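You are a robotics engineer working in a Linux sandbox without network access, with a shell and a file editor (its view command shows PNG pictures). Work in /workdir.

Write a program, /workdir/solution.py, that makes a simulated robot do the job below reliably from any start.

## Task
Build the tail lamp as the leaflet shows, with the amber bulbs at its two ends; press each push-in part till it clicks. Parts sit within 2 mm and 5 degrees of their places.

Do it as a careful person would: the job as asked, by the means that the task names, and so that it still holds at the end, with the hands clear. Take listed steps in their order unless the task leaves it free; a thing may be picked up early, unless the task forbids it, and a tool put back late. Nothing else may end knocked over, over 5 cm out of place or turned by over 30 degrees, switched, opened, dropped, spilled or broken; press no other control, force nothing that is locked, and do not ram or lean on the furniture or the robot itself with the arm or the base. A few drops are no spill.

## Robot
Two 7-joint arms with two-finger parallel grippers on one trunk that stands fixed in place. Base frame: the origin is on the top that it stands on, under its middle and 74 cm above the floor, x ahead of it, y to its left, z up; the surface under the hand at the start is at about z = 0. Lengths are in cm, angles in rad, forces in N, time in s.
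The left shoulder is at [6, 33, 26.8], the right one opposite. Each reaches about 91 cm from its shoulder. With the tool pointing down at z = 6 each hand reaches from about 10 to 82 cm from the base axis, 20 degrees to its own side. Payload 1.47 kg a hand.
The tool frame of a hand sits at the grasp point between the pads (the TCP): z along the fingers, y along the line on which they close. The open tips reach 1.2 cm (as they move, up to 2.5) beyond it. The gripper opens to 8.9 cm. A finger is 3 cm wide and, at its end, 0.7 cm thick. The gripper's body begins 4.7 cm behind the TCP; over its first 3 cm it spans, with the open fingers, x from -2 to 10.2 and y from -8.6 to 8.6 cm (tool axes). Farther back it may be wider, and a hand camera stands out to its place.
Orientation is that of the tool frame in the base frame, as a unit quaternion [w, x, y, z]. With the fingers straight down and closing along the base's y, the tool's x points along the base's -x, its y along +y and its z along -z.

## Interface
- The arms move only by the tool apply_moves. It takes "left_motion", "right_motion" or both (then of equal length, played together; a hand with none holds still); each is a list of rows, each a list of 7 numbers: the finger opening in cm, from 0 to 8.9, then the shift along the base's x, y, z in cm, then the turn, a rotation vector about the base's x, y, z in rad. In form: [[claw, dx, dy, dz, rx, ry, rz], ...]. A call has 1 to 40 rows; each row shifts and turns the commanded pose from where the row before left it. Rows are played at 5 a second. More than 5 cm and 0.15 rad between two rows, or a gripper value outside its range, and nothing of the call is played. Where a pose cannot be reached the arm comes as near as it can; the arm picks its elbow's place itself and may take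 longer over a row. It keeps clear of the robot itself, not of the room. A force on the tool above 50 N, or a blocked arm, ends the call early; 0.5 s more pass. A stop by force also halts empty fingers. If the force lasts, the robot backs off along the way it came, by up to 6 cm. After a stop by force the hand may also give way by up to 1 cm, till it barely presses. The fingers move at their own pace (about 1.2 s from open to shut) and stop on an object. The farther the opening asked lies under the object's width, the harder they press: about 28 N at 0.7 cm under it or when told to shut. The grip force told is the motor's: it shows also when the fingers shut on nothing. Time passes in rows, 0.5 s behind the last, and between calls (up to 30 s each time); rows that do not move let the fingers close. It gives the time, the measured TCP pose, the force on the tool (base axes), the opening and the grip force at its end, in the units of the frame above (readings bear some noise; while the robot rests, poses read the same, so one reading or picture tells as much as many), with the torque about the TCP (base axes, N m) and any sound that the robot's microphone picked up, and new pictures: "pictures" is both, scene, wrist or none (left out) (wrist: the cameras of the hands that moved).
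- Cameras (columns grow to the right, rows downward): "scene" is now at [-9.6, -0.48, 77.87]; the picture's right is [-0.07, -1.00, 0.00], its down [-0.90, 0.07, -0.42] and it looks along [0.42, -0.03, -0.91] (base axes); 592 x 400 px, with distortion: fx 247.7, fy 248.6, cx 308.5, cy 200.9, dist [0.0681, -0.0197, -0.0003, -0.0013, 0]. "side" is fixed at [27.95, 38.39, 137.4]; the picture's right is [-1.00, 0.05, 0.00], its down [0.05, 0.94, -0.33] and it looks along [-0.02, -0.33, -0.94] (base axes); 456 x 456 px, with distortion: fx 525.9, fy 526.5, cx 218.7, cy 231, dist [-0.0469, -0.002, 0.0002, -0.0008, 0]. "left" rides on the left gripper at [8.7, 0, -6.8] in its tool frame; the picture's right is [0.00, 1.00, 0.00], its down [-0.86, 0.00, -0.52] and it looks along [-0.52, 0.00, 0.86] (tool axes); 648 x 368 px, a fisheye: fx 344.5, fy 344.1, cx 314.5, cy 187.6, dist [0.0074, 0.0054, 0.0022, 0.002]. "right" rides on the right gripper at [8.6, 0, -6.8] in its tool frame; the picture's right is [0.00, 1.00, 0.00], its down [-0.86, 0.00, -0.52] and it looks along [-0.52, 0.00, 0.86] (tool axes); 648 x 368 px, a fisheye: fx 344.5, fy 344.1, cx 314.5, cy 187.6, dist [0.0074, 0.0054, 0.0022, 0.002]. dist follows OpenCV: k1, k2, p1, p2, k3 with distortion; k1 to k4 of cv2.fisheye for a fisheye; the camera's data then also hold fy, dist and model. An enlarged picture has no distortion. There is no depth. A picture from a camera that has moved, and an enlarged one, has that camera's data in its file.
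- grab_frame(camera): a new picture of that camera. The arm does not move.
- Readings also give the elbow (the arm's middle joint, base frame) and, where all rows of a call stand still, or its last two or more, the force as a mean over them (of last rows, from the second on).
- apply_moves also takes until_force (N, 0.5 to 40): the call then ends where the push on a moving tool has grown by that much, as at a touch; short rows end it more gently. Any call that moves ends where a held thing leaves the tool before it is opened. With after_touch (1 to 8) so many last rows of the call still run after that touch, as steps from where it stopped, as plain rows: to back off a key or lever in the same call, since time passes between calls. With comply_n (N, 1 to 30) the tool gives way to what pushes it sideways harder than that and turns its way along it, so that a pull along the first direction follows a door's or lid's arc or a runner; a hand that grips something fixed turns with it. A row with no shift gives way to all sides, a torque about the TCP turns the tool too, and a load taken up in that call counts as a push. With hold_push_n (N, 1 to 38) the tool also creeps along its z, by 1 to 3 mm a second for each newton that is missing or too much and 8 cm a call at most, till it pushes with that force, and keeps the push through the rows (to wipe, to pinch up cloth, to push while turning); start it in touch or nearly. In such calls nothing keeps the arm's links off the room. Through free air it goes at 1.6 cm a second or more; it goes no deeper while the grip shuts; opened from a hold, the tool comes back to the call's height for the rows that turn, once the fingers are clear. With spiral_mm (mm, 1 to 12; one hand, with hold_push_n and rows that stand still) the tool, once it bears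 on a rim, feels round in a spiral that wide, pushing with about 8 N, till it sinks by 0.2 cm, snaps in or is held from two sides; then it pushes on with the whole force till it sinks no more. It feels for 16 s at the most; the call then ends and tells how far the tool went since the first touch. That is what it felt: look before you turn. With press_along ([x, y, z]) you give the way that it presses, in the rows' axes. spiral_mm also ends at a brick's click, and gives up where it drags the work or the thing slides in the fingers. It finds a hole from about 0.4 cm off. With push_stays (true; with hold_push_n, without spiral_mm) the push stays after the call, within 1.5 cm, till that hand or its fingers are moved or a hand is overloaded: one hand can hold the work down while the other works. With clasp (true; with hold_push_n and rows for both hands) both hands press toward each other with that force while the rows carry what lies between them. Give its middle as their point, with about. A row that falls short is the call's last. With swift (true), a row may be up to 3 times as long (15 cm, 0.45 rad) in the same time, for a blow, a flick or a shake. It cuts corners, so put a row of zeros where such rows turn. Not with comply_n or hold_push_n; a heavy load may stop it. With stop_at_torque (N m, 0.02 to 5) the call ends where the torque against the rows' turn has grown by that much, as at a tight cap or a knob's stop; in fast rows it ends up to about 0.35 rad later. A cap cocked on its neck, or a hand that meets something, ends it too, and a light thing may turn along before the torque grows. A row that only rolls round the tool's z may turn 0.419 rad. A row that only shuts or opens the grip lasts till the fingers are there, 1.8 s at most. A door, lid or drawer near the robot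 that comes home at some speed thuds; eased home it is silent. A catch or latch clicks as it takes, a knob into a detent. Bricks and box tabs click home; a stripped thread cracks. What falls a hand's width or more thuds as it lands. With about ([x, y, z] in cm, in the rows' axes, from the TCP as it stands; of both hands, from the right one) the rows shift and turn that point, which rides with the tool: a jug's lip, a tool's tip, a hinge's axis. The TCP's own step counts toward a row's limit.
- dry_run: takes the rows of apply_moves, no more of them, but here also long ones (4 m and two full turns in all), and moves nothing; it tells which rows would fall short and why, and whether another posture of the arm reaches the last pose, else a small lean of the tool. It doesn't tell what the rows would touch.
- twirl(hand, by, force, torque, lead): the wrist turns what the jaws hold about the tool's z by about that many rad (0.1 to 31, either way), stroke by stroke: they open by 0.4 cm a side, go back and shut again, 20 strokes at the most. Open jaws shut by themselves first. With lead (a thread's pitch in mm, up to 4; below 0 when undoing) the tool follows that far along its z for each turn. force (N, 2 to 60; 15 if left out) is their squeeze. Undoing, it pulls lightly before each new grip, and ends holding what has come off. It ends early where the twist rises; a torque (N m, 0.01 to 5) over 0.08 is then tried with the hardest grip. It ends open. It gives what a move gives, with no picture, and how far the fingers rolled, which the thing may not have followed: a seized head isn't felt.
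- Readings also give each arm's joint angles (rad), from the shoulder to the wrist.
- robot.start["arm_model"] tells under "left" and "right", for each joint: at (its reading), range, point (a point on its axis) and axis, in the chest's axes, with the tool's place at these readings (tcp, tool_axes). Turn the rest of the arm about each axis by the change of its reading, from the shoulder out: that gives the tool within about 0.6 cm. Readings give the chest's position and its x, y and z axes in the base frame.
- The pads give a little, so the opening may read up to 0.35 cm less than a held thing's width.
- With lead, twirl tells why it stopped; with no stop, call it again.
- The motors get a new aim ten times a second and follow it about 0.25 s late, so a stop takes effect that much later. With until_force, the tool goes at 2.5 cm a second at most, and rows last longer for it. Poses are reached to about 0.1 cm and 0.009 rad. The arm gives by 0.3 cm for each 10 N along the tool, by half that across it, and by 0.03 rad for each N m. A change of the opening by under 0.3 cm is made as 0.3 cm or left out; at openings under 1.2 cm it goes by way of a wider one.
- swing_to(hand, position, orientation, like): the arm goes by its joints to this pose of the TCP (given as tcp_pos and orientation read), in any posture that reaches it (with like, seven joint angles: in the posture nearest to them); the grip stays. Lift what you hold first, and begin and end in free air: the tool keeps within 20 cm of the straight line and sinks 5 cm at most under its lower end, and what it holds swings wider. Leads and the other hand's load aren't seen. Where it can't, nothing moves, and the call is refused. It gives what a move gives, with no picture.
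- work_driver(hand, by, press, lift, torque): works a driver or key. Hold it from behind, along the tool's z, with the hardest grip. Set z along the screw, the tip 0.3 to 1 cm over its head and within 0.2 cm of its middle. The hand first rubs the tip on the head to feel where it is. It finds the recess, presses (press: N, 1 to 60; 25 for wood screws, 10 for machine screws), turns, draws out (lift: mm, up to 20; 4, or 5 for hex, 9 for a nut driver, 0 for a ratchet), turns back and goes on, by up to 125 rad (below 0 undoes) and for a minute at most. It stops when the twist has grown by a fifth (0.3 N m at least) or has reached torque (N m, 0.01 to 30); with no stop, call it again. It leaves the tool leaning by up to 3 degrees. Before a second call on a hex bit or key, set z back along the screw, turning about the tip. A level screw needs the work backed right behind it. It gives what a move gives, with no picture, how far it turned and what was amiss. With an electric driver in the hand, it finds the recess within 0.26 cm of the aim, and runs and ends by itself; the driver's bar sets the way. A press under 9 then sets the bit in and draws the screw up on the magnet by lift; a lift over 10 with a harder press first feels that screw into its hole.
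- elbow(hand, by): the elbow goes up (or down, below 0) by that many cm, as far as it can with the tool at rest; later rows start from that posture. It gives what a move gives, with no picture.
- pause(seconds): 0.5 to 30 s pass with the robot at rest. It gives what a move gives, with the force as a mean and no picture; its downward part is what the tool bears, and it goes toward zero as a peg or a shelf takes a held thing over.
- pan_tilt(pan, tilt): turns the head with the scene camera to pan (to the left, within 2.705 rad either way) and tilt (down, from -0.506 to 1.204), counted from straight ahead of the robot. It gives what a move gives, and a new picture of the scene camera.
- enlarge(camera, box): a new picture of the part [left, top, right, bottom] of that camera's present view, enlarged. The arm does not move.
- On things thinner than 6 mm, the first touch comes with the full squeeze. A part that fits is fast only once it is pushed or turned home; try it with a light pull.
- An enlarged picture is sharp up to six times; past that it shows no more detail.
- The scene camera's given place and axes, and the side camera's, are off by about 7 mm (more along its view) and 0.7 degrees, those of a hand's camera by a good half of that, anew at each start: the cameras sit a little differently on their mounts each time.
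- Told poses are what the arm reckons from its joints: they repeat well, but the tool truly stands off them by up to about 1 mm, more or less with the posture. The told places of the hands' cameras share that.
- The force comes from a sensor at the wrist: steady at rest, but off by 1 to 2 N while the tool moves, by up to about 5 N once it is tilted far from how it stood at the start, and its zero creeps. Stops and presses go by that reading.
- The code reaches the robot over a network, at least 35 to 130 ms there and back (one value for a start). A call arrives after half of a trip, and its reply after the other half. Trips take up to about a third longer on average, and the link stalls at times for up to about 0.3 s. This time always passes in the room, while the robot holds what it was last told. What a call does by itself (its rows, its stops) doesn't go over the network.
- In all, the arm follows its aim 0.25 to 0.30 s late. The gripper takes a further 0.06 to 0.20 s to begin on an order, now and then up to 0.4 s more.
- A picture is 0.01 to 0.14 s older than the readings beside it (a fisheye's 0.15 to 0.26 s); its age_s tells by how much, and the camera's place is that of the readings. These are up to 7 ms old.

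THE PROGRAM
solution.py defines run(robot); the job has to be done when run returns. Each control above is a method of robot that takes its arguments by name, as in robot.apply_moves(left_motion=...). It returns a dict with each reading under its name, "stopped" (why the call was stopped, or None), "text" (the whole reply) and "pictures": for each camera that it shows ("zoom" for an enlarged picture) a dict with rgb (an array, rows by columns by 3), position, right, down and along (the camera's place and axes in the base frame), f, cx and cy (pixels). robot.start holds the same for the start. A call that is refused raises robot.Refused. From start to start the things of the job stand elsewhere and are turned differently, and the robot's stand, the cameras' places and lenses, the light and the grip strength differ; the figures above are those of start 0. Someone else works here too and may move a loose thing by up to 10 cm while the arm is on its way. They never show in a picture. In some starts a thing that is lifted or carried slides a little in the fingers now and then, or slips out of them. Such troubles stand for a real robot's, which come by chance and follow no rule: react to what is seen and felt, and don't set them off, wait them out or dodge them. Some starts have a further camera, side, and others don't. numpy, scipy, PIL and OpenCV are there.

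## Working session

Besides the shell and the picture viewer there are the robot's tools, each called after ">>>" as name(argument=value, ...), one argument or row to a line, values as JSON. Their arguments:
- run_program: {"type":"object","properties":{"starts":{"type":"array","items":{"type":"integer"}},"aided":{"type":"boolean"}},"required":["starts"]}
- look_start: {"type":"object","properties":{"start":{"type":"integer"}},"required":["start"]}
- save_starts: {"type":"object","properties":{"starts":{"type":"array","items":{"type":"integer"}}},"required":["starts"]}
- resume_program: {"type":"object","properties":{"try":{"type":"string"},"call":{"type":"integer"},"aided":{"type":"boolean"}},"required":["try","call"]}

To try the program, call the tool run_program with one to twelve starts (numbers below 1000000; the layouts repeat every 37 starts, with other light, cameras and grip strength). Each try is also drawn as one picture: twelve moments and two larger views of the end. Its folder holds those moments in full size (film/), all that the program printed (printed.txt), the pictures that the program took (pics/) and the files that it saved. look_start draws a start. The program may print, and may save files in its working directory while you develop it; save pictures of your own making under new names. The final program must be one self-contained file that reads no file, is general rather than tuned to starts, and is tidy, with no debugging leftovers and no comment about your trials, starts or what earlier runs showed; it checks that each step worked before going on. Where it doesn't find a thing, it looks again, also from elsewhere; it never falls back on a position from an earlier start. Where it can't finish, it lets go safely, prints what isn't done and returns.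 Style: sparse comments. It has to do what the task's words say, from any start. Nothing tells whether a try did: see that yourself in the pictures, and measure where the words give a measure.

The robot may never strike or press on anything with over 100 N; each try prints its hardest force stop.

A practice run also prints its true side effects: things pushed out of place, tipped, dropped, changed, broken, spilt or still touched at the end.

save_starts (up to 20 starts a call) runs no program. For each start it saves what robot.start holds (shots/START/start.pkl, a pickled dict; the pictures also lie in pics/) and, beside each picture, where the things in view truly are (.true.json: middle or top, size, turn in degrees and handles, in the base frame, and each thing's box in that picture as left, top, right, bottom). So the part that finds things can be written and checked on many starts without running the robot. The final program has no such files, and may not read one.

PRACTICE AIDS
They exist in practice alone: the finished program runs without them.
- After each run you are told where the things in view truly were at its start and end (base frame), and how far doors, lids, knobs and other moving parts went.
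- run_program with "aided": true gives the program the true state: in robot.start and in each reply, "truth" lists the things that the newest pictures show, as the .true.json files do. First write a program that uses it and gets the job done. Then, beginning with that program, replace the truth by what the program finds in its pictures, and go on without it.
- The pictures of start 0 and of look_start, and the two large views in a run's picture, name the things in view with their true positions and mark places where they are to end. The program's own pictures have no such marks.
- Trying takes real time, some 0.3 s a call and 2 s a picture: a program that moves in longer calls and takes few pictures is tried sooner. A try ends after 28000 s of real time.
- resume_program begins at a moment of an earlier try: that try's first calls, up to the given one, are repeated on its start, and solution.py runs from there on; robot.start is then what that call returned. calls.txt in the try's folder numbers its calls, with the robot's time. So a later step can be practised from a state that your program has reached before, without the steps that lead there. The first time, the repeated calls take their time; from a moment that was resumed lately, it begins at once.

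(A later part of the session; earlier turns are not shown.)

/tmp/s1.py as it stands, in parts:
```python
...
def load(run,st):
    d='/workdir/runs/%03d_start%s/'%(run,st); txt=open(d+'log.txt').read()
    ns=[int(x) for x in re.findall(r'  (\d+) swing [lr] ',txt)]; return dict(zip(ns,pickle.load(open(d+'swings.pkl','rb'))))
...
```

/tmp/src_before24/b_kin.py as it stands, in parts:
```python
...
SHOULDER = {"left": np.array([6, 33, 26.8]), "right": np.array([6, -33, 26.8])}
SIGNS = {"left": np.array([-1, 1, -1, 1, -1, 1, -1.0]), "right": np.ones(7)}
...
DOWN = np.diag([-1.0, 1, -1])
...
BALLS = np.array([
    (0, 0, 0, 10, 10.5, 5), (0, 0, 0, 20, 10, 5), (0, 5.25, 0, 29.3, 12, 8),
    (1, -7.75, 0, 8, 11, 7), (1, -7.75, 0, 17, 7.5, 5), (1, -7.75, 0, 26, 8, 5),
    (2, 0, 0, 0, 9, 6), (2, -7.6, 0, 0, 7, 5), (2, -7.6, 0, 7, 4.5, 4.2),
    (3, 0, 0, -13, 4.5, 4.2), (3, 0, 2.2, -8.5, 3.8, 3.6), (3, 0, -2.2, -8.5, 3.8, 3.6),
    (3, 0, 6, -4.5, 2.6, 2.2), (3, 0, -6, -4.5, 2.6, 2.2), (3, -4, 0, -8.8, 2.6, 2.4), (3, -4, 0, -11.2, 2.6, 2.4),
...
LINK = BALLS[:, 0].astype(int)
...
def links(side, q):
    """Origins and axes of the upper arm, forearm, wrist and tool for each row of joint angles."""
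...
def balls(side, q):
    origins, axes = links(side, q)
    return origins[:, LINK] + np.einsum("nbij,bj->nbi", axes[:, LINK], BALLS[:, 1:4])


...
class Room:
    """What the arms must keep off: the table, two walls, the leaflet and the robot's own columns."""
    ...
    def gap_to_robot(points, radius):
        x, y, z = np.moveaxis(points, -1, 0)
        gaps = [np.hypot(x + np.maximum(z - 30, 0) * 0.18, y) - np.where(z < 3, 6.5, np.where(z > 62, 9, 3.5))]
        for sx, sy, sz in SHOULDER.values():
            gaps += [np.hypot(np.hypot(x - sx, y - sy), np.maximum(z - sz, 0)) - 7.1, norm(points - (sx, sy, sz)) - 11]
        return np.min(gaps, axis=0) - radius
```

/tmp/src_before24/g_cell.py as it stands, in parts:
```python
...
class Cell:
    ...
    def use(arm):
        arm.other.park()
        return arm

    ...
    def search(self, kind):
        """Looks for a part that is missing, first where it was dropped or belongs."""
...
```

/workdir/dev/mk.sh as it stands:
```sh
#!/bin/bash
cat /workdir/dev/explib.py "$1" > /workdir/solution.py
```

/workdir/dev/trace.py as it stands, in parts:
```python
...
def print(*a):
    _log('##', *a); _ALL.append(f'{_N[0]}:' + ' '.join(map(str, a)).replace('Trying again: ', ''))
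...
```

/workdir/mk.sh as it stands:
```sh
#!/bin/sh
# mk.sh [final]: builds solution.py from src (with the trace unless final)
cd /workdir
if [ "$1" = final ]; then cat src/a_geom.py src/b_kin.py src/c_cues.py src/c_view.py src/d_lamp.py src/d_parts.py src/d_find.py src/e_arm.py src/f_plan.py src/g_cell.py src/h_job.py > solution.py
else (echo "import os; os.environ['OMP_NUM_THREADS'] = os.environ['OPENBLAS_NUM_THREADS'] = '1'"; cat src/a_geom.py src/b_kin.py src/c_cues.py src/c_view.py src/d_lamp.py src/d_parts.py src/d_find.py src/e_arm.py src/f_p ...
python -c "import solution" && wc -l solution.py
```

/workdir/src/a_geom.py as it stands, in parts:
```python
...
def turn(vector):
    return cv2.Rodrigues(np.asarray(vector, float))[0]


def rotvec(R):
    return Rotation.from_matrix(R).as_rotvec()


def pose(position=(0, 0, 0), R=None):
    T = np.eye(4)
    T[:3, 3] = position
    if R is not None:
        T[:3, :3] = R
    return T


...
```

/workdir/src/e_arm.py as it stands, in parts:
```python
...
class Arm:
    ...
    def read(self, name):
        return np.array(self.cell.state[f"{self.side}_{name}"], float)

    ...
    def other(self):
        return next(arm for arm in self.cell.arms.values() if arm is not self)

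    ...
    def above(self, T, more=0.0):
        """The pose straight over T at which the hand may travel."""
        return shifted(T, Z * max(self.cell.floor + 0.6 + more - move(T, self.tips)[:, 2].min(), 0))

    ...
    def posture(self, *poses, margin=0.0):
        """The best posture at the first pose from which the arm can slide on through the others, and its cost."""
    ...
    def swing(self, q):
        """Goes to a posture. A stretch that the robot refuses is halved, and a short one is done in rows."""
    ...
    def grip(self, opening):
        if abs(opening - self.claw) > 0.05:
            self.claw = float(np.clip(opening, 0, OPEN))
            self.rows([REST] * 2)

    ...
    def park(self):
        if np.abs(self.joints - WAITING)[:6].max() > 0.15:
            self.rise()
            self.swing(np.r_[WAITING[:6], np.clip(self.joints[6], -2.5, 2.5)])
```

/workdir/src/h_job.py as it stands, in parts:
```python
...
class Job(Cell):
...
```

```bash
cd /workdir; grep -l dry_run dev/*.py; cat dev/e10.py | head -40; grep -h -r "dry_run" runs/*/calls.txt | head -3; cat dev/fake.py | head -60; python - <<'EOF'
import pickle
d=pickle.load(open('/workdir/shots/0/start.pkl','rb'))
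print([k for k in d]); print(str(d['arm_model'])[:1500])
EOF
```

```text
dev/e10.py
def _run(robot):
    job = Job(robot); a, b = job.arms['left'], job.arms['right']; out = []
    def high(arm):
        arm.rise(); arm.swing(min([arm.posture(pose((24, SHOULDER[arm.side][1], 52), R[:3, :3] @ DOWN)) for R in about_z(4)], key=lambda c: c[1])[0])
    def ask(arm, T, w, tag):
        row = np.r_[w, T[:3, 3] - arm.tool[:3, 3], rotvec(T[:3, :3] @ arm.tool[:3, :3].T)]
        try: s = robot.dry_run(**{arm.side + '_motion': [row.tolist()]})
        except robot.Refused as e: s = {'text': 'REFUSED ' + str(e)}
        out.append((tag, arm.side, T, w, arm.joints, {k: v for k, v in s.items() if k != 'pictures'}))
    def tool(tip, lean, yaw, bearing=0.0):
        R = turn(Z * bearing) @ turn(Y * lean) @ turn(Z * yaw) @ DOWN
        return pose(tip - R[:, 2] * 2.5, R)
    b.park(); high(b)
    for yaw in (np.pi, np.pi / 2):
        a.grip(2.9); a.swing(a.posture(tool(np.array([28, 33, 14.]), 0.4, yaw))[0])
        for lean in (0.2, 0.4, 0.6, 0.8, 1.0):
            for r in (8, 9, 10, 11, 12, 14, 16, 18, 21):
                ask(a, tool(np.array([6 + r, 33, 1.3]), lean, yaw), 2.9, ('own', yaw, lean, r))
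    high(a)
    for yaw in (np.pi, np.pi / 2, -np.pi / 2):
        b.grip(2.9); b.swing(b.posture(tool(np.array([26, 26, 14.]), 0.0, yaw))[0])
        for lean, bearing in ((0, 0), (0.3, 0), (0.3, -np.pi / 2), (0.6, -np.pi / 2), (0.45, -np.pi / 4), (0.7, -np.pi / 4)):
            for r in (8, 9, 10, 11, 12, 14, 16):
                ask(b, tool(np.array([6 + r, 33, 1.3]), lean, yaw - bearing, bearing), 2.9, ('far', yaw, lean, bearing, r))
    pickle.dump(out, open('dry.pkl', 'wb'))
6 13.2 s dry_run
7 13.3 s dry_run
8 13.4 s dry_run
# offline planning bench: a Job with a kinematic stand-in for the robot
import sys,pickle,glob,time,os,re
os.environ['OMP_NUM_THREADS']='1'
for f in 'a_geom b_kin c_cues c_view d_lamp d_parts d_find e_arm f_plan g_cell h_job'.split(): exec(compile(open(f'/workdir/src/{f}.py').read(),f,'exec'))
np.set_printoptions(precision=2,suppress=True,linewidth=190)
class Fake:
    class Refused(Exception): pass
    def __init__(s):
        s.start={}
        for side in SHOULDER: s.put(side,WAITING); s.start[side+'_gripper_width']=8.9
    def put(s,side,q):
        o,a=links(side,q); x,y,z,w=Rotation.from_matrix(a[0,3]).as_quat()
        s.start.update({side+'_joint angles':list(q),side+'_tcp_pos':o[0,3],side+'_orientation':[w,x,y,z]})
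def bench(H=pose((33,0,0),turn(Z*1.57)),right=-56):
    r=Fake(); j=Job(r); j.housing=H; j.room.right=right; j.room.back=72; j.room.left=58; j.room.leaflet=pose((56,3,0)); j.room.half=21.5
    j.fixtures=fixtures(j.room); stamp(j.fixed,j.fixtures); return r,j
def lying(kind,x,y,slope,k=0,z=0): return Part(kind,resting(kind,np.array([x,y,z],float),slope)[k])
def tl(T): return np.degrees(np.arccos(np.clip(-T[2,2],-1,1)))
['stopped', 'text', 'clock', 'left_tcp_pos', 'left_orientation', 'left_force', 'left_ft_torque', 'left_gripper_width', 'left_grip_force', 'left_joint angles', 'left_elbow', 'right_tcp_pos', 'right_orientation', 'right_force', 'right_ft_torque', 'right_gripper_width', 'right_grip_force', 'right_joint angles', 'right_elbow', 'chest position', 'chest axes', 'head pan, tilt', 'pictures', 'arm_model']
{'left': {'at': [0.70389, -0.12689, 0.01815, 2.03401, 0.00244, 1.23465, -2.42007], 'range': [[-3.05433, 3.05433], [-2.02458, 2.05949], [-3.05433, 3.05433], [-0.05236, 3.15905], [-3.05433, 3.05433], [-1.65806, 3.10669], [-3.05433, 3.05433]], 'point': [[6.0, 33.0, 0.0], [6.0, 33.0, 0.0], [3.17, 35.4, 29.07], [7.08, 31.96, 29.73], [33.27, 8.91, 25.74], [33.27, 8.91, 25.74], [38.98, 3.89, 16.04]], 'axis': [[0.0, 0.0, -1.0], [0.6472, 0.7623, 0.0], [0.0965, -0.0819, -0.992], [0.6608, 0.7505, 0.0023], [-0.709, 0.6232, 0.3301], [0.6602, 0.7511, 0.0], [0.0002, -0.0002, 1.0]], 'slides': [False, False, False, False, False, False, False], 'tcp': [38.98, 3.9, 1.06], 'tool_axes': [[-1.0, -0.0004, 0.0002], [-0.0004, 1.0, 0.0002], [-0.0002, 0.0002, -1.0]]}, 'right': {'at': [-0.99571, -0.41155, 0.76847, 2.23996, 0.3002, 1.22086, 2.76443], 'range': [[-3.05433, 3.05433], [-2.02458, 2.05949], [-3.05433, 3.05433], [-0.05236, 3.15905], [-3.05433, 3.05433], [-1.65806, 3.10669], [-3.05433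, 3.05433]], 'point': [[6.0, -33.0, 0.0], [6.0, -33.0, 0.0], [-0.38, -23.16, 26.86], [4.57, -24.08, 28.37], [37.69, -34.72, 23.58], [37.69, -34.72, 23.58], [44.76, -37.51, 13.88]], 'axis': [[0.0, 0.0, 1.0], [0.8392, 0.5438, 0.0], [-0.2176, 0.3358, 0.9165], [0.257, 0.9255, -0.2781], [0.8735, -0.3456, -0.3429], [0.3678, 0.9299, -0.0003], [-0.0001, -0.0002, -1.0]], 'slides': [False, False, False, False, False, False, False], 'tcp': [44.75, -37.52, -1.1], 'tool_axes': [[-1.0, -0.0005, 0.0001], [-0.0005, 1.0, -0.0002], [
```

```bash
cd /workdir; python - <<'EOF'
import re,glob,numpy as np
seen={}
for d in sorted(glob.glob('runs/02[234]_start*')):
    s=int(d.split('start')[1]); txt=open(d+'/log.txt').read()
    out=set()
    for m in re.finditer(r'< inspect = .*?<([a-z ]+) \[ *(-?[\d.]+) +(-?[\d.]+) +(-?[\d.]+) *\] t(\d+)',txt):
        x,y=float(m[2]),float(m[3]); r=min(np.hypot(x-6,y-33),np.hypot(x-6,y+33))
        if r<15 or (np.hypot(x,y)<15 and 'collar' not in m[1]) or abs(y)>50: out.add(f'{m[1]}({x:.0f},{y:.0f}) r{r:.0f} t{round(int(m[5])/10)*10}')
    print(s,s%37,sorted(out)[:5])
EOF
```

```text
0 0 []
1 1 []
10 10 []
12 12 []
16 16 []
3 3 []
7 7 []
9 9 []
10 10 []
11 11 []
13 13 []
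14 14 []
15 15 []
17 17 []
18 18 []
19 19 []
2 2 []
5 5 []
6 6 []
8 8 []
37 0 []
38 1 []
39 2 []
40 3 []
41 4 []
42 5 []
43 6 []
44 7 []
45 8 []
46 9 []
47 10 []
49 12 []
```

```bash
cd /workdir; python - <<'EOF'
import re,glob,numpy as np
for d in sorted(glob.glob('runs/02[234]_start*'),key=lambda d:int(d.split('start')[1])%37):
    s=int(d.split('start')[1]); txt=open(d+'/log.txt').read()
    out={}
    for m in re.finditer(r'< inspect +=.*?<([a-z ]+) \[ *(-?[\d.]+) +(-?[\d.]+) +(-?[\d.]+) *\] t(\d+)',txt):
        x,y=float(m[2]),float(m[3]); r=min(np.hypot(x-6,y-33),np.hypot(x-6,y+33))
        if r<15 or (np.hypot(x,y)<15 and 'collar' not in m[1]) or abs(y)>50: out.setdefault((m[1],round(x/3),round(y/3)),f'{m[1]}({x:.0f},{y:.0f}) r{r:.0f} t{round(int(m[5])/10)*10}')
    print(s,s%37,list(out.values())[:5])
EOF
f=$(ls runs/*/dry.pkl | tail -1); echo $f; python - "$f" <<'EOF'
import pickle,sys,collections
D=pickle.load(open(sys.argv[1],'rb'))
print([k for k in D[0][5]])
seen=set()
import re
for d in D:
    t=d[5]['text']; k=re.sub(r'-?[\d.]+','#',t)
    if k not in seen: seen.add(k); print(d[0],t[:420].replace('\n',' | '))
EOF
```

```text
37 0 ['grommet(15,36) r10 t0']
0 0 ['grommet(15,35) r9 t70']
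1 1 ['grommet(16,39) r12 t0', 'grommet(15,30) r10 t180', 'relay(17,-34) r11 t90']
38 1 ['grommet(16,39) r12 t0', 'grommet(15,30) r10 t180', 'relay(17,-34) r11 t90']
39 2 ['grommet(18,33) r12 t0']
2 2 ['grommet(19,33) r13 t0']
3 3 ['grommet(18,30) r13 t0', 'relay(44,-51) r42 t90']
40 3 ['grommet(18,30) r13 t0', 'relay(43,-51) r42 t90']
41 4 ['grommet(18,38) r13 t0']
42 5 []
5 5 []
43 6 ['amber bulb(34,54) r35 t0', 'grommet(17,38) r12 t0']
6 6 ['grommet(17,38) r12 t0']
44 7 ['round reflector(18,-28) r12 t60', 'steel collar(18,28) r13 t0']
7 7 ['round reflector(17,-28) r13 t60', 'steel collar(18,28) r13 t0']
8 8 ['round reflector(19,-27) r14 t0', 'grommet(16,37) r11 t0']
45 8 ['round reflector(19,-27) r14 t0', 'grommet(16,37) r11 t0']
46 9 ['grommet(24,53) r27 t0', 'steel collar(5,24) r9 t80']
9 9 ['grommet(24,53) r27 t10', 'grommet(18,55) r26 t180']
47 10 ['small lens(16,-33) r10 t90', 'grommet(17,31) r11 t0', 'grommet(16,27) r11 t180']
10 10 ['small lens(16,-33) r10 t90', 'grommet(17,31) r11 t0', 'grommet(16,27) r11 t180']
10 10 ['small lens(16,-33) r10 t90', 'grommet(17,31) r11 t0', 'grommet(16,27) r11 t180']
11 11 ['grommet(20,52) r24 t0', 'steel collar(20,33) r14 t0']
12 12 ['grommet(19,33) r13 t0']
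49 12 ['grommet(19,33) r13 t0']
13 13 ['grommet(17,42) r14 t0', 'relay(18,-27) r13 t0']
14 14 ['round reflector(47,-51) r45 t0', 'grommet(19,36) r13 t0', 'grommet(17,24) r14 t0']
15 15 ['grommet(14,40) r11 t0']
16 16 ['grommet(15,37) r10 t180']
17 17 ['grommet(29,52) r30 t0']
18 18 ['grommet(19,38) r14 t0']
19 19 ['grommet(18,35) r12 t0']
runs/021_start9/dry.pkl
['stopped', 'text', 'left hand would fall short', 'truth']
('own', 3.141592653589793, 0.2, 8) left hand would fall short: row 1 (row 1: the arm would meet the robot's body; short by 3.1 cm and 0.035 rad; no clear posture reaches the last pose from here)
('own', 3.141592653589793, 0.2, 9) left hand would fall short: row 1 (row 1: joint 4 at its end (1 is at the shoulder); short by 1.9 cm and 0.017 rad; no clear posture reaches the last pose from here)
('own', 3.141592653589793, 0.2, 10) left hand would fall short: row 1 (row 1: joint 2, 4 at its end (1 is at the shoulder); short by 1.0 cm and 0.017 rad; no clear posture reaches the last pose from here; it does with the tool turned by [-0.175, 0.192, 0.035] rad about the base axes)
('own', 3.141592653589793, 0.2, 11) every row is in reach
('own', 3.141592653589793, 0.8, 8) left hand would fall short: row 1 (row 1: the arm would meet the robot's body; short by 1.7 cm and 0.035 rad; no clear posture reaches the last pose from here; it does with the tool turned by [0.0, -0.262, 0.0] rad about the base axes)
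('own', 3.141592653589793, 1.0, 8) left hand would fall short: row 1 (row 1: the arm would meet the robot's body; short by 1.4 cm and 0.052 rad; another posture of the arm reaches the last pose)
('far', 3.141592653589793, 0, 0, 8) right hand would fall short: row 1 (row 1: the arm would meet the robot's body; short by 7.1 cm and 0.0 rad; no clear posture reaches the last pose from here)
('far', 3.141592653589793, 0, 0, 11) right hand would fall short: row 1 (row 1: the arm would meet the robot's body; short by 3.5 cm and 0.0 rad; no clear posture reaches the last pose from here; it does with the tool turned by [0.367, 0.367, 0.0] rad about the base axes)
```

```bash
cd /workdir; python - <<'EOF'
import pickle,sys,collections,re
D=pickle.load(open('runs/021_start9/dry.pkl','rb'))
T=collections.OrderedDict()
for d in D:
    t=d[5]['text']; m=re.search(r'short by ([\d.]+)',t)
    c='ok' if not m else ('B' if 'body' in t else 'J')+m[1]+('*' if 'another posture' in t else '')
    T.setdefault(tuple(round(x,2) if not isinstance(x,str) else x for x in d[0][:-1]),[]).append(f'{d[0][-1]}:{c}')
for k,v in T.items(): print(k,' '.join(v))
EOF
python dev/lv.py 24 38:126,127,128,169,170,171 c=3 s=.8
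```

```text
('own', 3.14, 0.2) 8:B3.1 9:J1.9 10:J1.0 11:ok 12:ok 14:ok 16:ok 18:ok 21:ok
('own', 3.14, 0.4) 8:B2.2 9:ok 10:ok 11:ok 12:ok 14:ok 16:ok 18:ok 21:ok
('own', 3.14, 0.6) 8:B2.0 9:ok 10:ok 11:ok 12:ok 14:ok 16:ok 18:ok 21:ok
('own', 3.14, 0.8) 8:B1.7 9:ok 10:ok 11:ok 12:ok 14:ok 16:ok 18:ok 21:ok
('own', 3.14, 1.0) 8:B1.4* 9:ok 10:ok 11:ok 12:ok 14:ok 16:ok 18:ok 21:ok
('own', 1.57, 0.2) 8:B5.2 9:B4.2 10:B3.0 11:B1.7 12:B0.8 14:ok 16:ok 18:ok 21:ok
('own', 1.57, 0.4) 8:B3.7 9:B2.4 10:B1.1 11:ok 12:ok 14:ok 16:ok 18:ok 21:ok
('own', 1.57, 0.6) 8:B3.2 9:B2.0 10:B0.5 11:ok 12:ok 14:ok 16:ok 18:ok 21:ok
('own', 1.57, 0.8) 8:B2.6 9:B1.3 10:ok 11:ok 12:ok 14:ok 16:ok 18:ok 21:ok
('own', 1.57, 1.0) 8:B2.2 9:B0.8 10:ok 11:ok 12:ok 14:ok 16:ok 18:ok 21:ok
('far', 3.14, 0, 0) 8:B7.1 9:B6.1 10:B5.0 11:B3.5 12:B1.7 14:ok 16:ok
('far', 3.14, 0.3, 0) 8:B3.0 9:B1.0 10:ok 11:ok 12:ok 14:ok 16:ok
('far', 3.14, 0.3, -1.57) 8:B6.1 9:B4.9 10:B3.7 11:B2.4 12:B0.8 14:ok 16:ok
('far', 3.14, 0.6, -1.57) 8:B3.1 9:B1.7 10:ok 11:ok 12:ok 14:ok 16:ok
('far', 3.14, 0.45, -0.79) 8:B2.9 9:B1.0 10:ok 11:ok 12:ok 14:ok 16:ok
('far', 3.14, 0.7, -0.79) 8:B2.6 9:B0.5 10:ok 11:ok 12:ok 14:ok 16:ok
('far', 1.57, 0, 0) 8:B8.2 9:B7.3 10:B6.2 11:B5.1 12:B3.6 14:B1.6 16:ok
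('far', 1.57, 0.3, 0) 8:B6.2 9:B4.9 10:B3.4 11:B1.3 12:ok 14:ok 16:ok
('far', 1.57, 0.3, -1.57) 8:B7.3 9:B6.2 10:B5.2 11:B4.0 12:B2.7 14:B1.5 16:ok
('far', 1.57, 0.6, -1.57) 8:B5.7 9:B4.6 10:B3.6 11:B3.0 12:B2.6 14:ok 16:ok
('far', 1.57, 0.45, -0.79) 8:B4.7 9:B3.3 10:B1.7 11:B0.8 12:ok 14:ok 16:ok
('far', 1.57, 0.7, -0.79) 8:B4.0 9:B2.7 10:B1.1 11:ok 12:ok 14:ok 16:ok
('far', -1.57, 0, 0) 8:B8.2 9:B7.3 10:B6.2 11:B5.1 12:B3.8 14:B1.5 16:ok
('far', -1.57, 0.3, 0) 8:B6.2 9:B4.9 10:B3.4 11:B1.3 12:ok 14:ok 16:ok
('far', -1.57, 0.3, -1.57) 8:B7.3 9:B6.3 10:B5.2 11:B4.1 12:B2.7 14:B1.5 16:ok
('far', -1.57, 0.6, -1.57) 8:B5.9 9:B4.8 10:B3.6 11:B3.1 12:B2.6 14:ok 16:ok
('far', -1.57, 0.45, -0.79) 8:B4.7 9:B3.5 10:B1.9 11:B0.8 12:ok 14:ok 16:ok
('far', -1.57, 0.7, -0.79) 8:B4.1 9:B2.7 10:B1.1 11:ok 12:ok 14:ok 16:ok
```

View /workdir/pics/m.png

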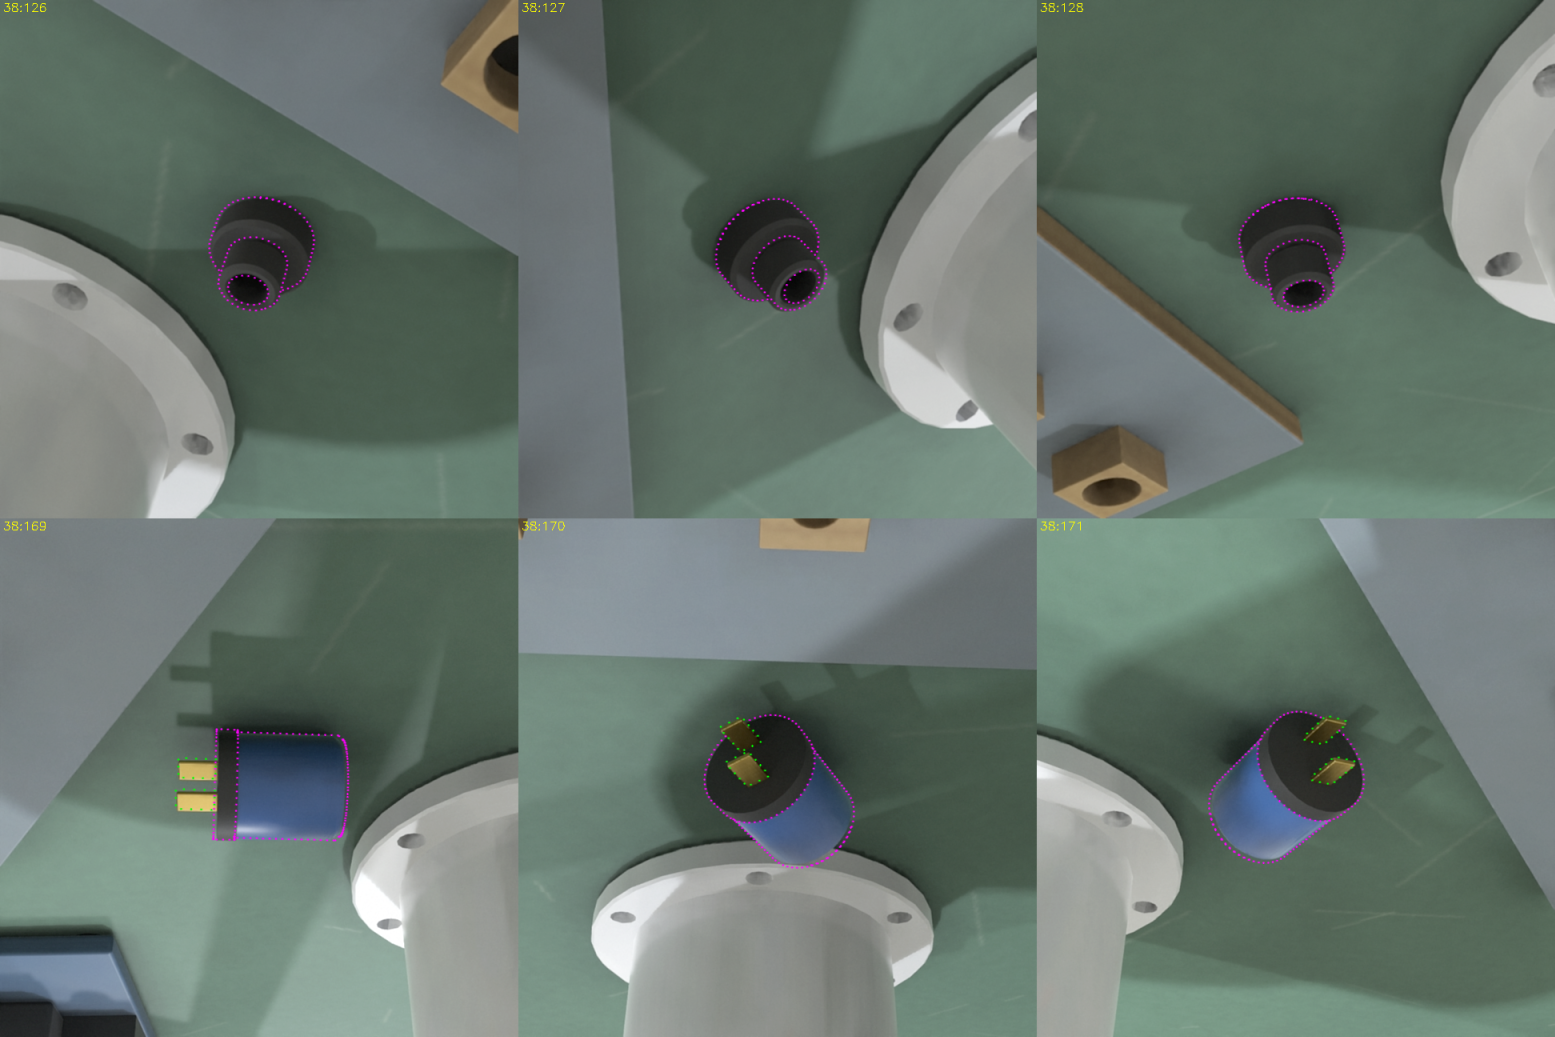

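```bash
cd /workdir; cat > /tmp/t13.py <<'EOF'
exec(open('/workdir/dev/fake.py').read())
for st,ns in ((38,(831,853,870)),(37,(504,)),(44,(757,758,759,760,761))):
    d=f'/workdir/runs/024_start{st}/'
    txt=open(d+'log.txt').read(); ms=re.findall(r'  (\d+) swing [lr] ',txt); sw=pickle.load(open(d+'swings.pkl','rb'))
    for i,(n,(side,q0,g,q1,o)) in enumerate(zip(ms,sw)):
        if int(n) in ns:
            for tag,q in (('goal',np.array(g)),('next',sw[i+1][1])):
                org,ax=links(side,q); b=balls(side,q); gp=Room.gap_to_robot(b,BALLS[:,5])[0]; k=np.argsort(np.where(LINK<2,99,gp))[:2]
                print(st,n,tag,side,q*SIGNS[side],'tcp',org[0,3].round(1),'x',ax[0,3][:,0],'z',ax[0,3][:,2],[(int(j),round(gp[j],1)) for j in k])
EOF
python /tmp/t13.py
```

```text
38 831 goal left [-1.07  1.2  -0.46  0.6  -0.13  1.53 -1.81] tcp [ 18.  -34.6  12.3] x [ 0.71  0.51 -0.48] z [-0.54 -0.03 -0.84] [(14, np.float64(1.8)), (13, np.float64(2.2))]
38 831 next left [-1.07  1.17 -0.42  0.65 -0.17  1.51 -1.8 ] tcp [ 17.8 -34.5  12.5] x [ 0.72  0.51 -0.48] z [-0.54 -0.03 -0.84] [(14, np.float64(1.6)), (13, np.float64(1.9))]
38 853 goal right [ 0.68 -0.82 -0.79  2.87 -0.41  1.53 -0.12] tcp [ 18.  -34.6  12.3] x [ 0.74  0.49 -0.45] z [-0.52  0.   -0.85] [(14, np.float64(1.6)), (13, np.float64(2.1))]
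38 853 next right [ 0.94 -1.09 -1.01  2.86 -0.6   1.71  0.14] tcp [ 17.2 -35.1  12.2] x [ 0.73  0.48 -0.48] z [-0.53 -0.04 -0.85] [(14, np.float64(1.0)), (15, np.float64(1.5))]
38 870 goal left [-1.01  1.05 -0.24  0.97 -0.69  1.37  1.61] tcp [ 18.3 -34.4  12.2] x [-0.48 -0.48  0.73] z [-0.75 -0.21 -0.63] [(16, np.float64(1.2)), (12, np.float64(4.0))]
38 870 next left [-0.97  1.02 -0.31  1.03 -0.64  1.33  1.6 ] tcp [ 18.  -33.9  12.3] x [-0.48 -0.48  0.73] z [-0.75 -0.21 -0.63] [(16, np.float64(0.8)), (12, np.float64(3.8))]
37 504 goal left [-0.67 -0.97  1.18  2.81  0.51  1.65 -0.72] tcp [15.7 36.8 11.6] x [ 0.67  0.35 -0.66] z [-0.59 -0.3  -0.75] [(14, np.float64(1.1)), (15, np.float64(1.9))]
37 504 next left [-0.67 -0.98  1.17  2.81  0.51  1.66 -0.73] tcp [15.6 36.7 11.8] x [ 0.67  0.35 -0.66] z [-0.59 -0.3  -0.75] [(14, np.float64(0.9)), (15, np.float64(1.8))]
44 757 goal right [ 0.49  0.27  0.92  1.95 -0.46  1.23  0.95] tcp [21.7 11.9 18.3] x [0.79 0.62 0.03] z [ 0.19 -0.19 -0.96] [(13, np.float64(7.0)), (11, np.float64(7.4))]
44 757 next right [ 0.52  0.26  0.89  1.94 -0.44  1.23  0.94] tcp [21.7 11.9 18.3] x [0.79 0.61 0.03] z [ 0.18 -0.19 -0.97] [(13, np.float64(7.0)), (11, np.float64(7.4))]
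44 758 goal right [ 0.51  0.66  1.3   2.01 -0.81  1.59 -0.12] tcp [11.2  7.1 12.4] x [-0.57  0.65 -0.5 ] z [ 0.34 -0.38 -0.86] [(13, np.float64(1.4)), (7, np.float64(2.3))]
44 758 next right [ 0.52  0.26  0.89  1.94 -0.44  1.23  0.94] tcp [21.7 11.9 18.3] x [0.79 0.61 0.03] z [ 0.18 -0.19 -0.97] [(13, np.float64(7.0)), (11, np.float64(7.4))]
44 759 goal right [ 0.51  0.46  1.09  1.98 -0.63  1.41  0.41] tcp [15.7  9.  13.8] x [ 0.13  0.94 -0.32] z [ 0.24 -0.34 -0.91] [(7, np.float64(2.6)), (8, np.float64(3.8))]
44 759 next right [ 0.55  0.44  1.06  1.98 -0.61  1.4   0.4 ] tcp [15.5  9.  13.8] x [ 0.13  0.94 -0.32] z [ 0.24 -0.34 -0.91] [(7, np.float64(2.4)), (8, np.float64(3.7))]
44 760 goal right [ 0.51  0.66  1.3   2.01 -0.81  1.59 -0.12] tcp [11.2  7.1 12.4] x [-0.57  0.65 -0.5 ] z [ 0.34 -0.38 -0.86] [(13, np.float64(1.4)), (7, np.float64(2.3))]
44 760 next right [ 0.55  0.44  1.06  1.98 -0.61  1.4   0.4 ] tcp [15.5  9.  13.8] x [ 0.13  0.94 -0.32] z [ 0.24 -0.34 -0.91] [(7, np.float64(2.4)), (8, np.float64(3.7))]
44 761 goal right [ 0.53  0.55  1.18  1.99 -0.71  1.49  0.14] tcp [13.1  7.8 12.7] x [-0.25  0.86 -0.45] z [ 0.29 -0.38 -0.88] [(7, np.float64(1.6)), (8, np.float64(3.5))]
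44 761 next right [ 0.56  0.47  1.08  1.98 -0.64  1.44  0.22] tcp [14.   8.4 13.2] x [-0.09  0.91 -0.4 ] z [ 0.26 -0.37 -0.89] [(7, np.float64(1.7)), (8, np.float64(3.4))]
```

```bash
cd /workdir
cat > dev/e11.py <<'EOF'
def _run(robot):
    job = Job(robot); out = []; rng = np.random.default_rng(int(abs(robot.start['left_tcp_pos'][0]) * 1000))
    for arm in sorted(job.arms.values(), key=lambda a: -a.tool[1, 3] * SHOULDER[a.side][1]): arm.park()
    t0 = time.time()
    for side, what in (('left', 'own'), ('left', 'trunk'), ('right', 'trunk'), ('right', 'far'), ('right', 'own')):
        arm = job.use(job.arms[side]); n = 0
        axis = {'own': SHOULDER[side], 'far': SHOULDER[arm.other.side], 'trunk': np.zeros(3)}[what] * (1, 1, 0)
        for _ in range(400):
            if n >= (24 if what == 'trunk' else 30 if side == 'left' or what == 'far' else 10): break
            inner = -np.sign(axis[1])
            b = rng.uniform(-0.9, 0.9) if what == 'trunk' else inner * rng.uniform(-0.6, 1.1)
            if what == 'own' and side == 'right': b = rng.uniform(-0.2, 1.1)
            out_ = np.array([np.cos(b), np.sin(b), 0]); lean = rng.uniform(0, 1.0)
            lb = b + rng.uniform(-1.0, 1.0) * (1 if what != 'trunk' else 1.8)
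            yaw = np.pi + (rng.normal(0, 0.7) if rng.random() < 0.6 else rng.uniform(-np.pi, np.pi))
            def tool(r, z, dy=0): 
                R = turn(Z * lb) @ turn(Y * lean) @ turn(Z * (yaw + dy)) @ DOWN
                return pose(axis + r * out_ + Z * z - R[:, 2] * 2.5, R)
            r0 = 21 if what != 'trunk' else 20
            w = float(rng.choice([2.0, 2.9, 2.9, 3.5, 4.5]))
            if n % 6: w = arm.claw
            old, arm.claw = arm.claw, w
            H = arm.above(tool(r0, 2)); arm.claw = old
            q, cost = arm.posture(H, tool(r0 - 3, 2), margin=0.5)
            if q is None: continue
            try: arm.grip(w); arm.swing(q)
            except Trouble as t: continue
            n += 1
            for z, dy in ((1.3, 0), (4.0, 0.4), (8, 0), (1.3, -0.4)):
                A = tool(r0, z, dy); step = -0.35 * out_
                rows = [np.r_[w, A[:3, 3] - arm.tool[:3, 3], rotvec(A[:3, :3] @ arm.tool[:3, :3].T)].tolist()] + [np.r_[w, step, 0, 0, 0].tolist()] * 39
                try: s = robot.dry_run(**{side + '_motion': rows})['text']
                except robot.Refused as e: s = 'REFUSED ' + str(e)
                out.append((what, side, arm.joints, w, A, step, s))
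            pickle.dump(out, open('dry.pkl', 'wb'))
    print(len(out), out[-1][-1][:200])
EOF
./mk.sh dev dev/e11.py
```

```text
2049 solution.py
```

>>> run_program(
  starts=[2,3,4,5],
  aided=true,
)

```text
start 2: the program ran to its end; ended at 426 s after 664 calls; force stops 0; side effects: none; picture: runs/025_start2/film.png
truly, at the start (base frame, cm): tail lamp housing middle [35.5, -0.9, 1.9], turned 78.0 degrees; reflector cup middle [41.5, 41.8, 1.8], turned 50.0 degrees; reflector cup middle [52.5, 43.0, 1.4], turned 68.0 degrees; reflector cup middle [50.1, 21.2, 1.8], turned -15.0 degrees; reflector cup middle [52.9, 34.0, 1.4], turned 123.0 degrees; steel collar middle [37.6, 25.9, 2.0], turned 138.0 degrees; steel collar middle [38.9, 19.5, 1.1], turned -86.0 degrees; amber bulb middle [33.8, 28.7, 3.0], turned -90.0 degrees; clear bulb middle [32.5, 41.7, 2.8], turned 20.0 degrees; clear bulb middle [33.8, 33.7, 3.0], turned -90.0 degrees; amber bulb middle [24.4, 22.8, 2.8], turned -3.0 degrees; small plate bulb middle [40.8, 23.7, 2.3], turned -90.0 degrees; red lens middle [47.3, -27.3, 3.2], turned -90.0 degrees; indicator lens middle [36.5, -24.1, 3.2], turned -19.0 degrees; indicator lens middle [39.8, -37.0, 3.2], turned -98.0 degrees; small plate lens middle [49.8, -43.1, 2.2], turned 89.0 degrees
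truly, at the end (base frame, cm): tail lamp housing middle [35.5, -0.9, 1.9], turned 78.0 degrees; reflector cup middle [41.5, 41.8, 1.8], turned 50.0 degrees; reflector cup middle [52.5, 43.0, 1.4], turned 68.0 degrees; reflector cup middle [50.1, 21.2, 1.8], turned -15.0 degrees; reflector cup middle [52.9, 34.0, 1.4], turned 123.0 degrees; steel collar middle [37.6, 25.9, 2.0], turned 138.0 degrees; steel collar middle [38.9, 19.5, 1.1], turned -86.0 degrees; amber bulb middle [33.8, 28.7, 3.0], turned -90.0 degrees; clear bulb middle [32.5, 41.7, 2.8], turned 20.0 degrees; clear bulb middle [33.8, 33.7, 3.0], turned -90.0 degrees; amber bulb middle [24.4, 22.8, 2.8], turned -3.0 degrees; small plate bulb middle [40.8, 23.7, 2.3], turned -90.0 degrees; red lens middle [47.3, -27.3, 3.2], turned -90.0 degrees; indicator lens middle [36.5, -24.1, 3.2], turned -19.0 degrees; indicator lens middle [39.8, -37.0, 3.2], turned -98.0 degrees; small plate lens middle [49.8, -43.1, 2.2], turned 89.0 degrees
192 calls 0 pics 354s cpu 5s 92MB | 192:472 right hand would fall short: row 29, 30, 31, 32, 33, 34, 35, 36, 37, 38, 39, 40 (row 29: arm would meet robot's body; short by 0.4 cm and 0.0 rad; no clear posture reaches last pose from h

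start 3: the program ran to its end; ended at 424 s after 668 calls; force stops 0; side effects: none; picture: runs/025_start3/film.png
truly, at the start (base frame, cm): tail lamp housing middle [40.5, -6.0, 1.9], turned -82.0 degrees; reflector cup middle [52.8, 38.2, 1.4], turned -173.0 degrees; reflector cup middle [53.1, 28.6, 1.5], turned -48.0 degrees; reflector cup middle [39.1, 35.1, 1.8], turned 56.0 degrees; reflector cup middle [41.2, 26.1, 1.8], turned -90.0 degrees; steel collar middle [50.5, 16.8, 2.0], turned 54.0 degrees; steel collar middle [51.6, 20.7, 2.0], turned -124.0 degrees; amber bulb middle [31.6, 25.4, 2.8], turned -1.0 degrees; clear bulb middle [32.5, 34.8, 2.8], turned -22.0 degrees; clear bulb middle [34.2, 28.6, 3.0], turned -90.0 degrees; amber bulb middle [34.4, 11.8, 1.0], turned -1.0 degrees; small plate bulb middle [43.9, 19.5, 2.1], turned -59.0 degrees; red lens middle [52.9, -34.7, 3.0], turned 128.0 degrees; indicator lens middle [38.6, -29.6, 3.2], turned -90.0 degrees; indicator lens middle [42.0, -38.0, 3.2], turned -4.0 degrees; small plate lens middle [51.0, -45.5, 2.5], turned -108.0 degrees
truly, at the end (base frame, cm): tail lamp housing middle [40.5, -6.0, 1.9], turned -82.0 degrees; reflector cup middle [52.8, 38.2, 1.4], turned -173.0 degrees; reflector cup middle [53.1, 28.6, 1.5], turned -48.0 degrees; reflector cup middle [39.1, 35.1, 1.8], turned 56.0 degrees; reflector cup middle [41.2, 26.1, 1.8], turned -90.0 degrees; steel collar middle [50.5, 16.8, 2.0], turned 54.0 degrees; steel collar middle [51.6, 20.7, 2.0], turned -124.0 degrees; amber bulb middle [31.6, 25.4, 2.8], turned -1.0 degrees; clear bulb middle [32.5, 34.8, 2.8], turned -22.0 degrees; clear bulb middle [34.2, 28.6, 3.0], turned -90.0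 degrees; amber bulb middle [34.4, 11.8, 1.0], turned -1.0 degrees; small plate bulb middle [43.9, 19.5, 2.1], turned -59.0 degrees; red lens middle [52.9, -34.7, 3.0], turned 128.0 degrees; indicator lens middle [38.6, -29.6, 3.2], turned -90.0 degrees; indicator lens middle [42.0, -38.0, 3.2], turned -4.0 degrees; small plate lens middle [51.0, -45.5, 2.5], turned -108.0 degrees
196 calls 0 pics 356s cpu 5s 92MB | 196:472 right hand would fall short: row 38, 39, 40 (row 38: arm would meet robot's body; short by 0.6 cm and 0.0 rad; no clear posture reaches last pose from here)

start 4: the program ran to its end; ended at 432 s after 665 calls; force stops 0; side effects: none; picture: runs/025_start4/film.png
truly, at the start (base frame, cm): tail lamp housing middle [33.5, -4.1, 1.9], turned 178.0 degrees; reflector cup middle [51.6, 34.8, 1.8], turned -164.0 degrees; reflector cup middle [46.9, 19.4, 1.5], turned -9.0 degrees; reflector cup middle [40.8, 38.2, 1.8], turned -90.0 degrees; reflector cup middle [40.8, 31.2, 1.8], turned -90.0 degrees; steel collar middle [39.3, 19.7, 1.0], turned -142.0 degrees; steel collar middle [52.3, 20.4, 1.1], turned 16.0 degrees; amber bulb middle [20.1, 27.8, 1.0], turned 110.0 degrees; clear bulb middle [34.4, 43.2, 1.9], turned 63.0 degrees; clear bulb middle [33.8, 33.7, 3.0], turned -90.0 degrees; amber bulb middle [32.1, 24.5, 2.8], turned -162.0 degrees; small plate bulb middle [40.8, 23.7, 2.3], turned -90.0 degrees; red lens middle [50.1, -29.9, 3.2], turned -66.0 degrees; indicator lens middle [35.3, -31.5, 3.2], turned -18.0 degrees; indicator lens middle [36.5, -41.4, 3.2], turned -48.0 degrees; small plate lens middle [50.9, -40.7, 2.5], turned 103.0 degrees
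truly, at the end (base frame, cm): tail lamp housing middle [33.5, -4.1, 1.9], turned 178.0 degrees; reflector cup middle [51.6, 34.8, 1.8], turned -164.0 degrees; reflector cup middle [46.9, 19.4, 1.5], turned -9.0 degrees; reflector cup middle [40.8, 38.2, 1.8], turned -90.0 degrees; reflector cup middle [40.8, 31.2, 1.8], turned -90.0 degrees; steel collar middle [39.3, 19.7, 1.0], turned -142.0 degrees; steel collar middle [52.3, 20.4, 1.1], turned 16.0 degrees; amber bulb middle [20.1, 27.8, 1.0], turned 110.0 degrees; clear bulb middle [34.4, 43.2, 1.9], turned 63.0 degrees; clear bulb middle [33.8, 33.7, 3.0], turned -90.0 degrees; amber bulb middle [32.1, 24.5, 2.8], turned -162.0 degrees; small plate bulb middle [40.8, 23.7, 2.3], turned -90.0 degrees; red lens middle [50.1, -29.9, 3.2], turned -66.0 degrees; indicator lens middle [35.3, -31.5, 3.2], turned -18.0 degrees; indicator lens middle [36.5, -41.4, 3.2], turned -48.0 degrees; small plate lens middle [50.9, -40.7, 2.5], turned 103.0 degrees
193 calls 0 pics 355s cpu 5s 92MB | 193:472 right hand would fall short: row 33, 34, 35, 36, 37, 38, 39, 40 (row 33: arm would meet robot's body; short by 0.6 cm and 0.0 rad; no clear posture reaches last pose from here)

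start 5: the program ran to its end; ended at 437 s after 661 calls; force stops 0; side effects: none; picture: runs/025_start5/film.png
truly, at the start (base frame, cm): tail lamp housing middle [32.0, 5.7, 1.9], turned 27.0 degrees; reflector cup middle [49.0, 42.7, 1.8], turned -89.0 degrees; reflector cup middle [52.0, 34.8, 1.8], turned 62.0 degrees; reflector cup middle [42.1, 42.6, 1.8], turned -89.0 degrees; reflector cup middle [42.2, 35.6, 1.8], turned -89.0 degrees; steel collar middle [44.6, 29.0, 2.0], turned 171.0 degrees; steel collar middle [33.0, 25.0, 2.0], turned -12.0 degrees; amber bulb middle [35.3, 32.9, 3.0], turned -89.0 degrees; clear bulb middle [34.7, 45.9, 2.8], turned -41.0 degrees; clear bulb middle [35.2, 37.9, 3.0], turned -89.0 degrees; amber bulb middle [22.3, 30.7, 1.0], turned 96.0 degrees; small plate bulb middle [37.4, 29.4, 2.1], turned 28.0 degrees; red lens middle [49.9, -23.7, 3.2], turned -90.0 degrees; indicator lens middle [25.4, -37.6, 2.8], turned 149.0 degrees; indicator lens middle [41.2, -29.8, 3.2], turned -90.0 degrees; small plate lens middle [41.2, -36.6, 2.5], turned 46.0 degrees
truly, at the end (base frame, cm): tail lamp housing middle [32.0, 5.7, 1.9], turned 27.0 degrees; reflector cup middle [49.0, 42.7, 1.8], turned -89.0 degrees; reflector cup middle [52.0, 34.8, 1.8], turned 62.0 degrees; reflector cup middle [42.1, 42.6, 1.8], turned -89.0 degrees; reflector cup middle [42.2, 35.6, 1.8], turned -89.0 degrees; steel collar middle [44.6, 29.0, 2.0], turned 171.0 degrees; steel collar middle [33.0, 25.0, 2.0], turned -12.0 degrees; amber bulb middle [35.3, 32.9, 3.0], turned -89.0 degrees; clear bulb middle [34.7, 45.9, 2.8], turned -41.0 degrees; clear bulb middle [35.2, 37.9, 3.0], turned -89.0 degrees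; amber bulb middle [22.3, 30.7, 1.0], turned 96.0 degrees; small plate bulb middle [37.4, 29.4, 2.1], turned 28.0 degrees; red lens middle [49.9, -23.7, 3.2], turned -90.0 degrees; indicator lens middle [25.4, -37.6, 2.8], turned 149.0 degrees; indicator lens middle [41.2, -29.8, 3.2], turned -90.0 degrees; small plate lens middle [41.2, -36.6, 2.5], turned 46.0 degrees
189 calls 0 pics 358s cpu 5s 92MB | 189:472 right hand would fall short: row 31, 32, 33, 34, 35, 36, 37, 38, 39, 40 (row 31: arm would meet robot's body; short by 0.4 cm and 0.0 rad; no clear posture reaches last pose from here)
```

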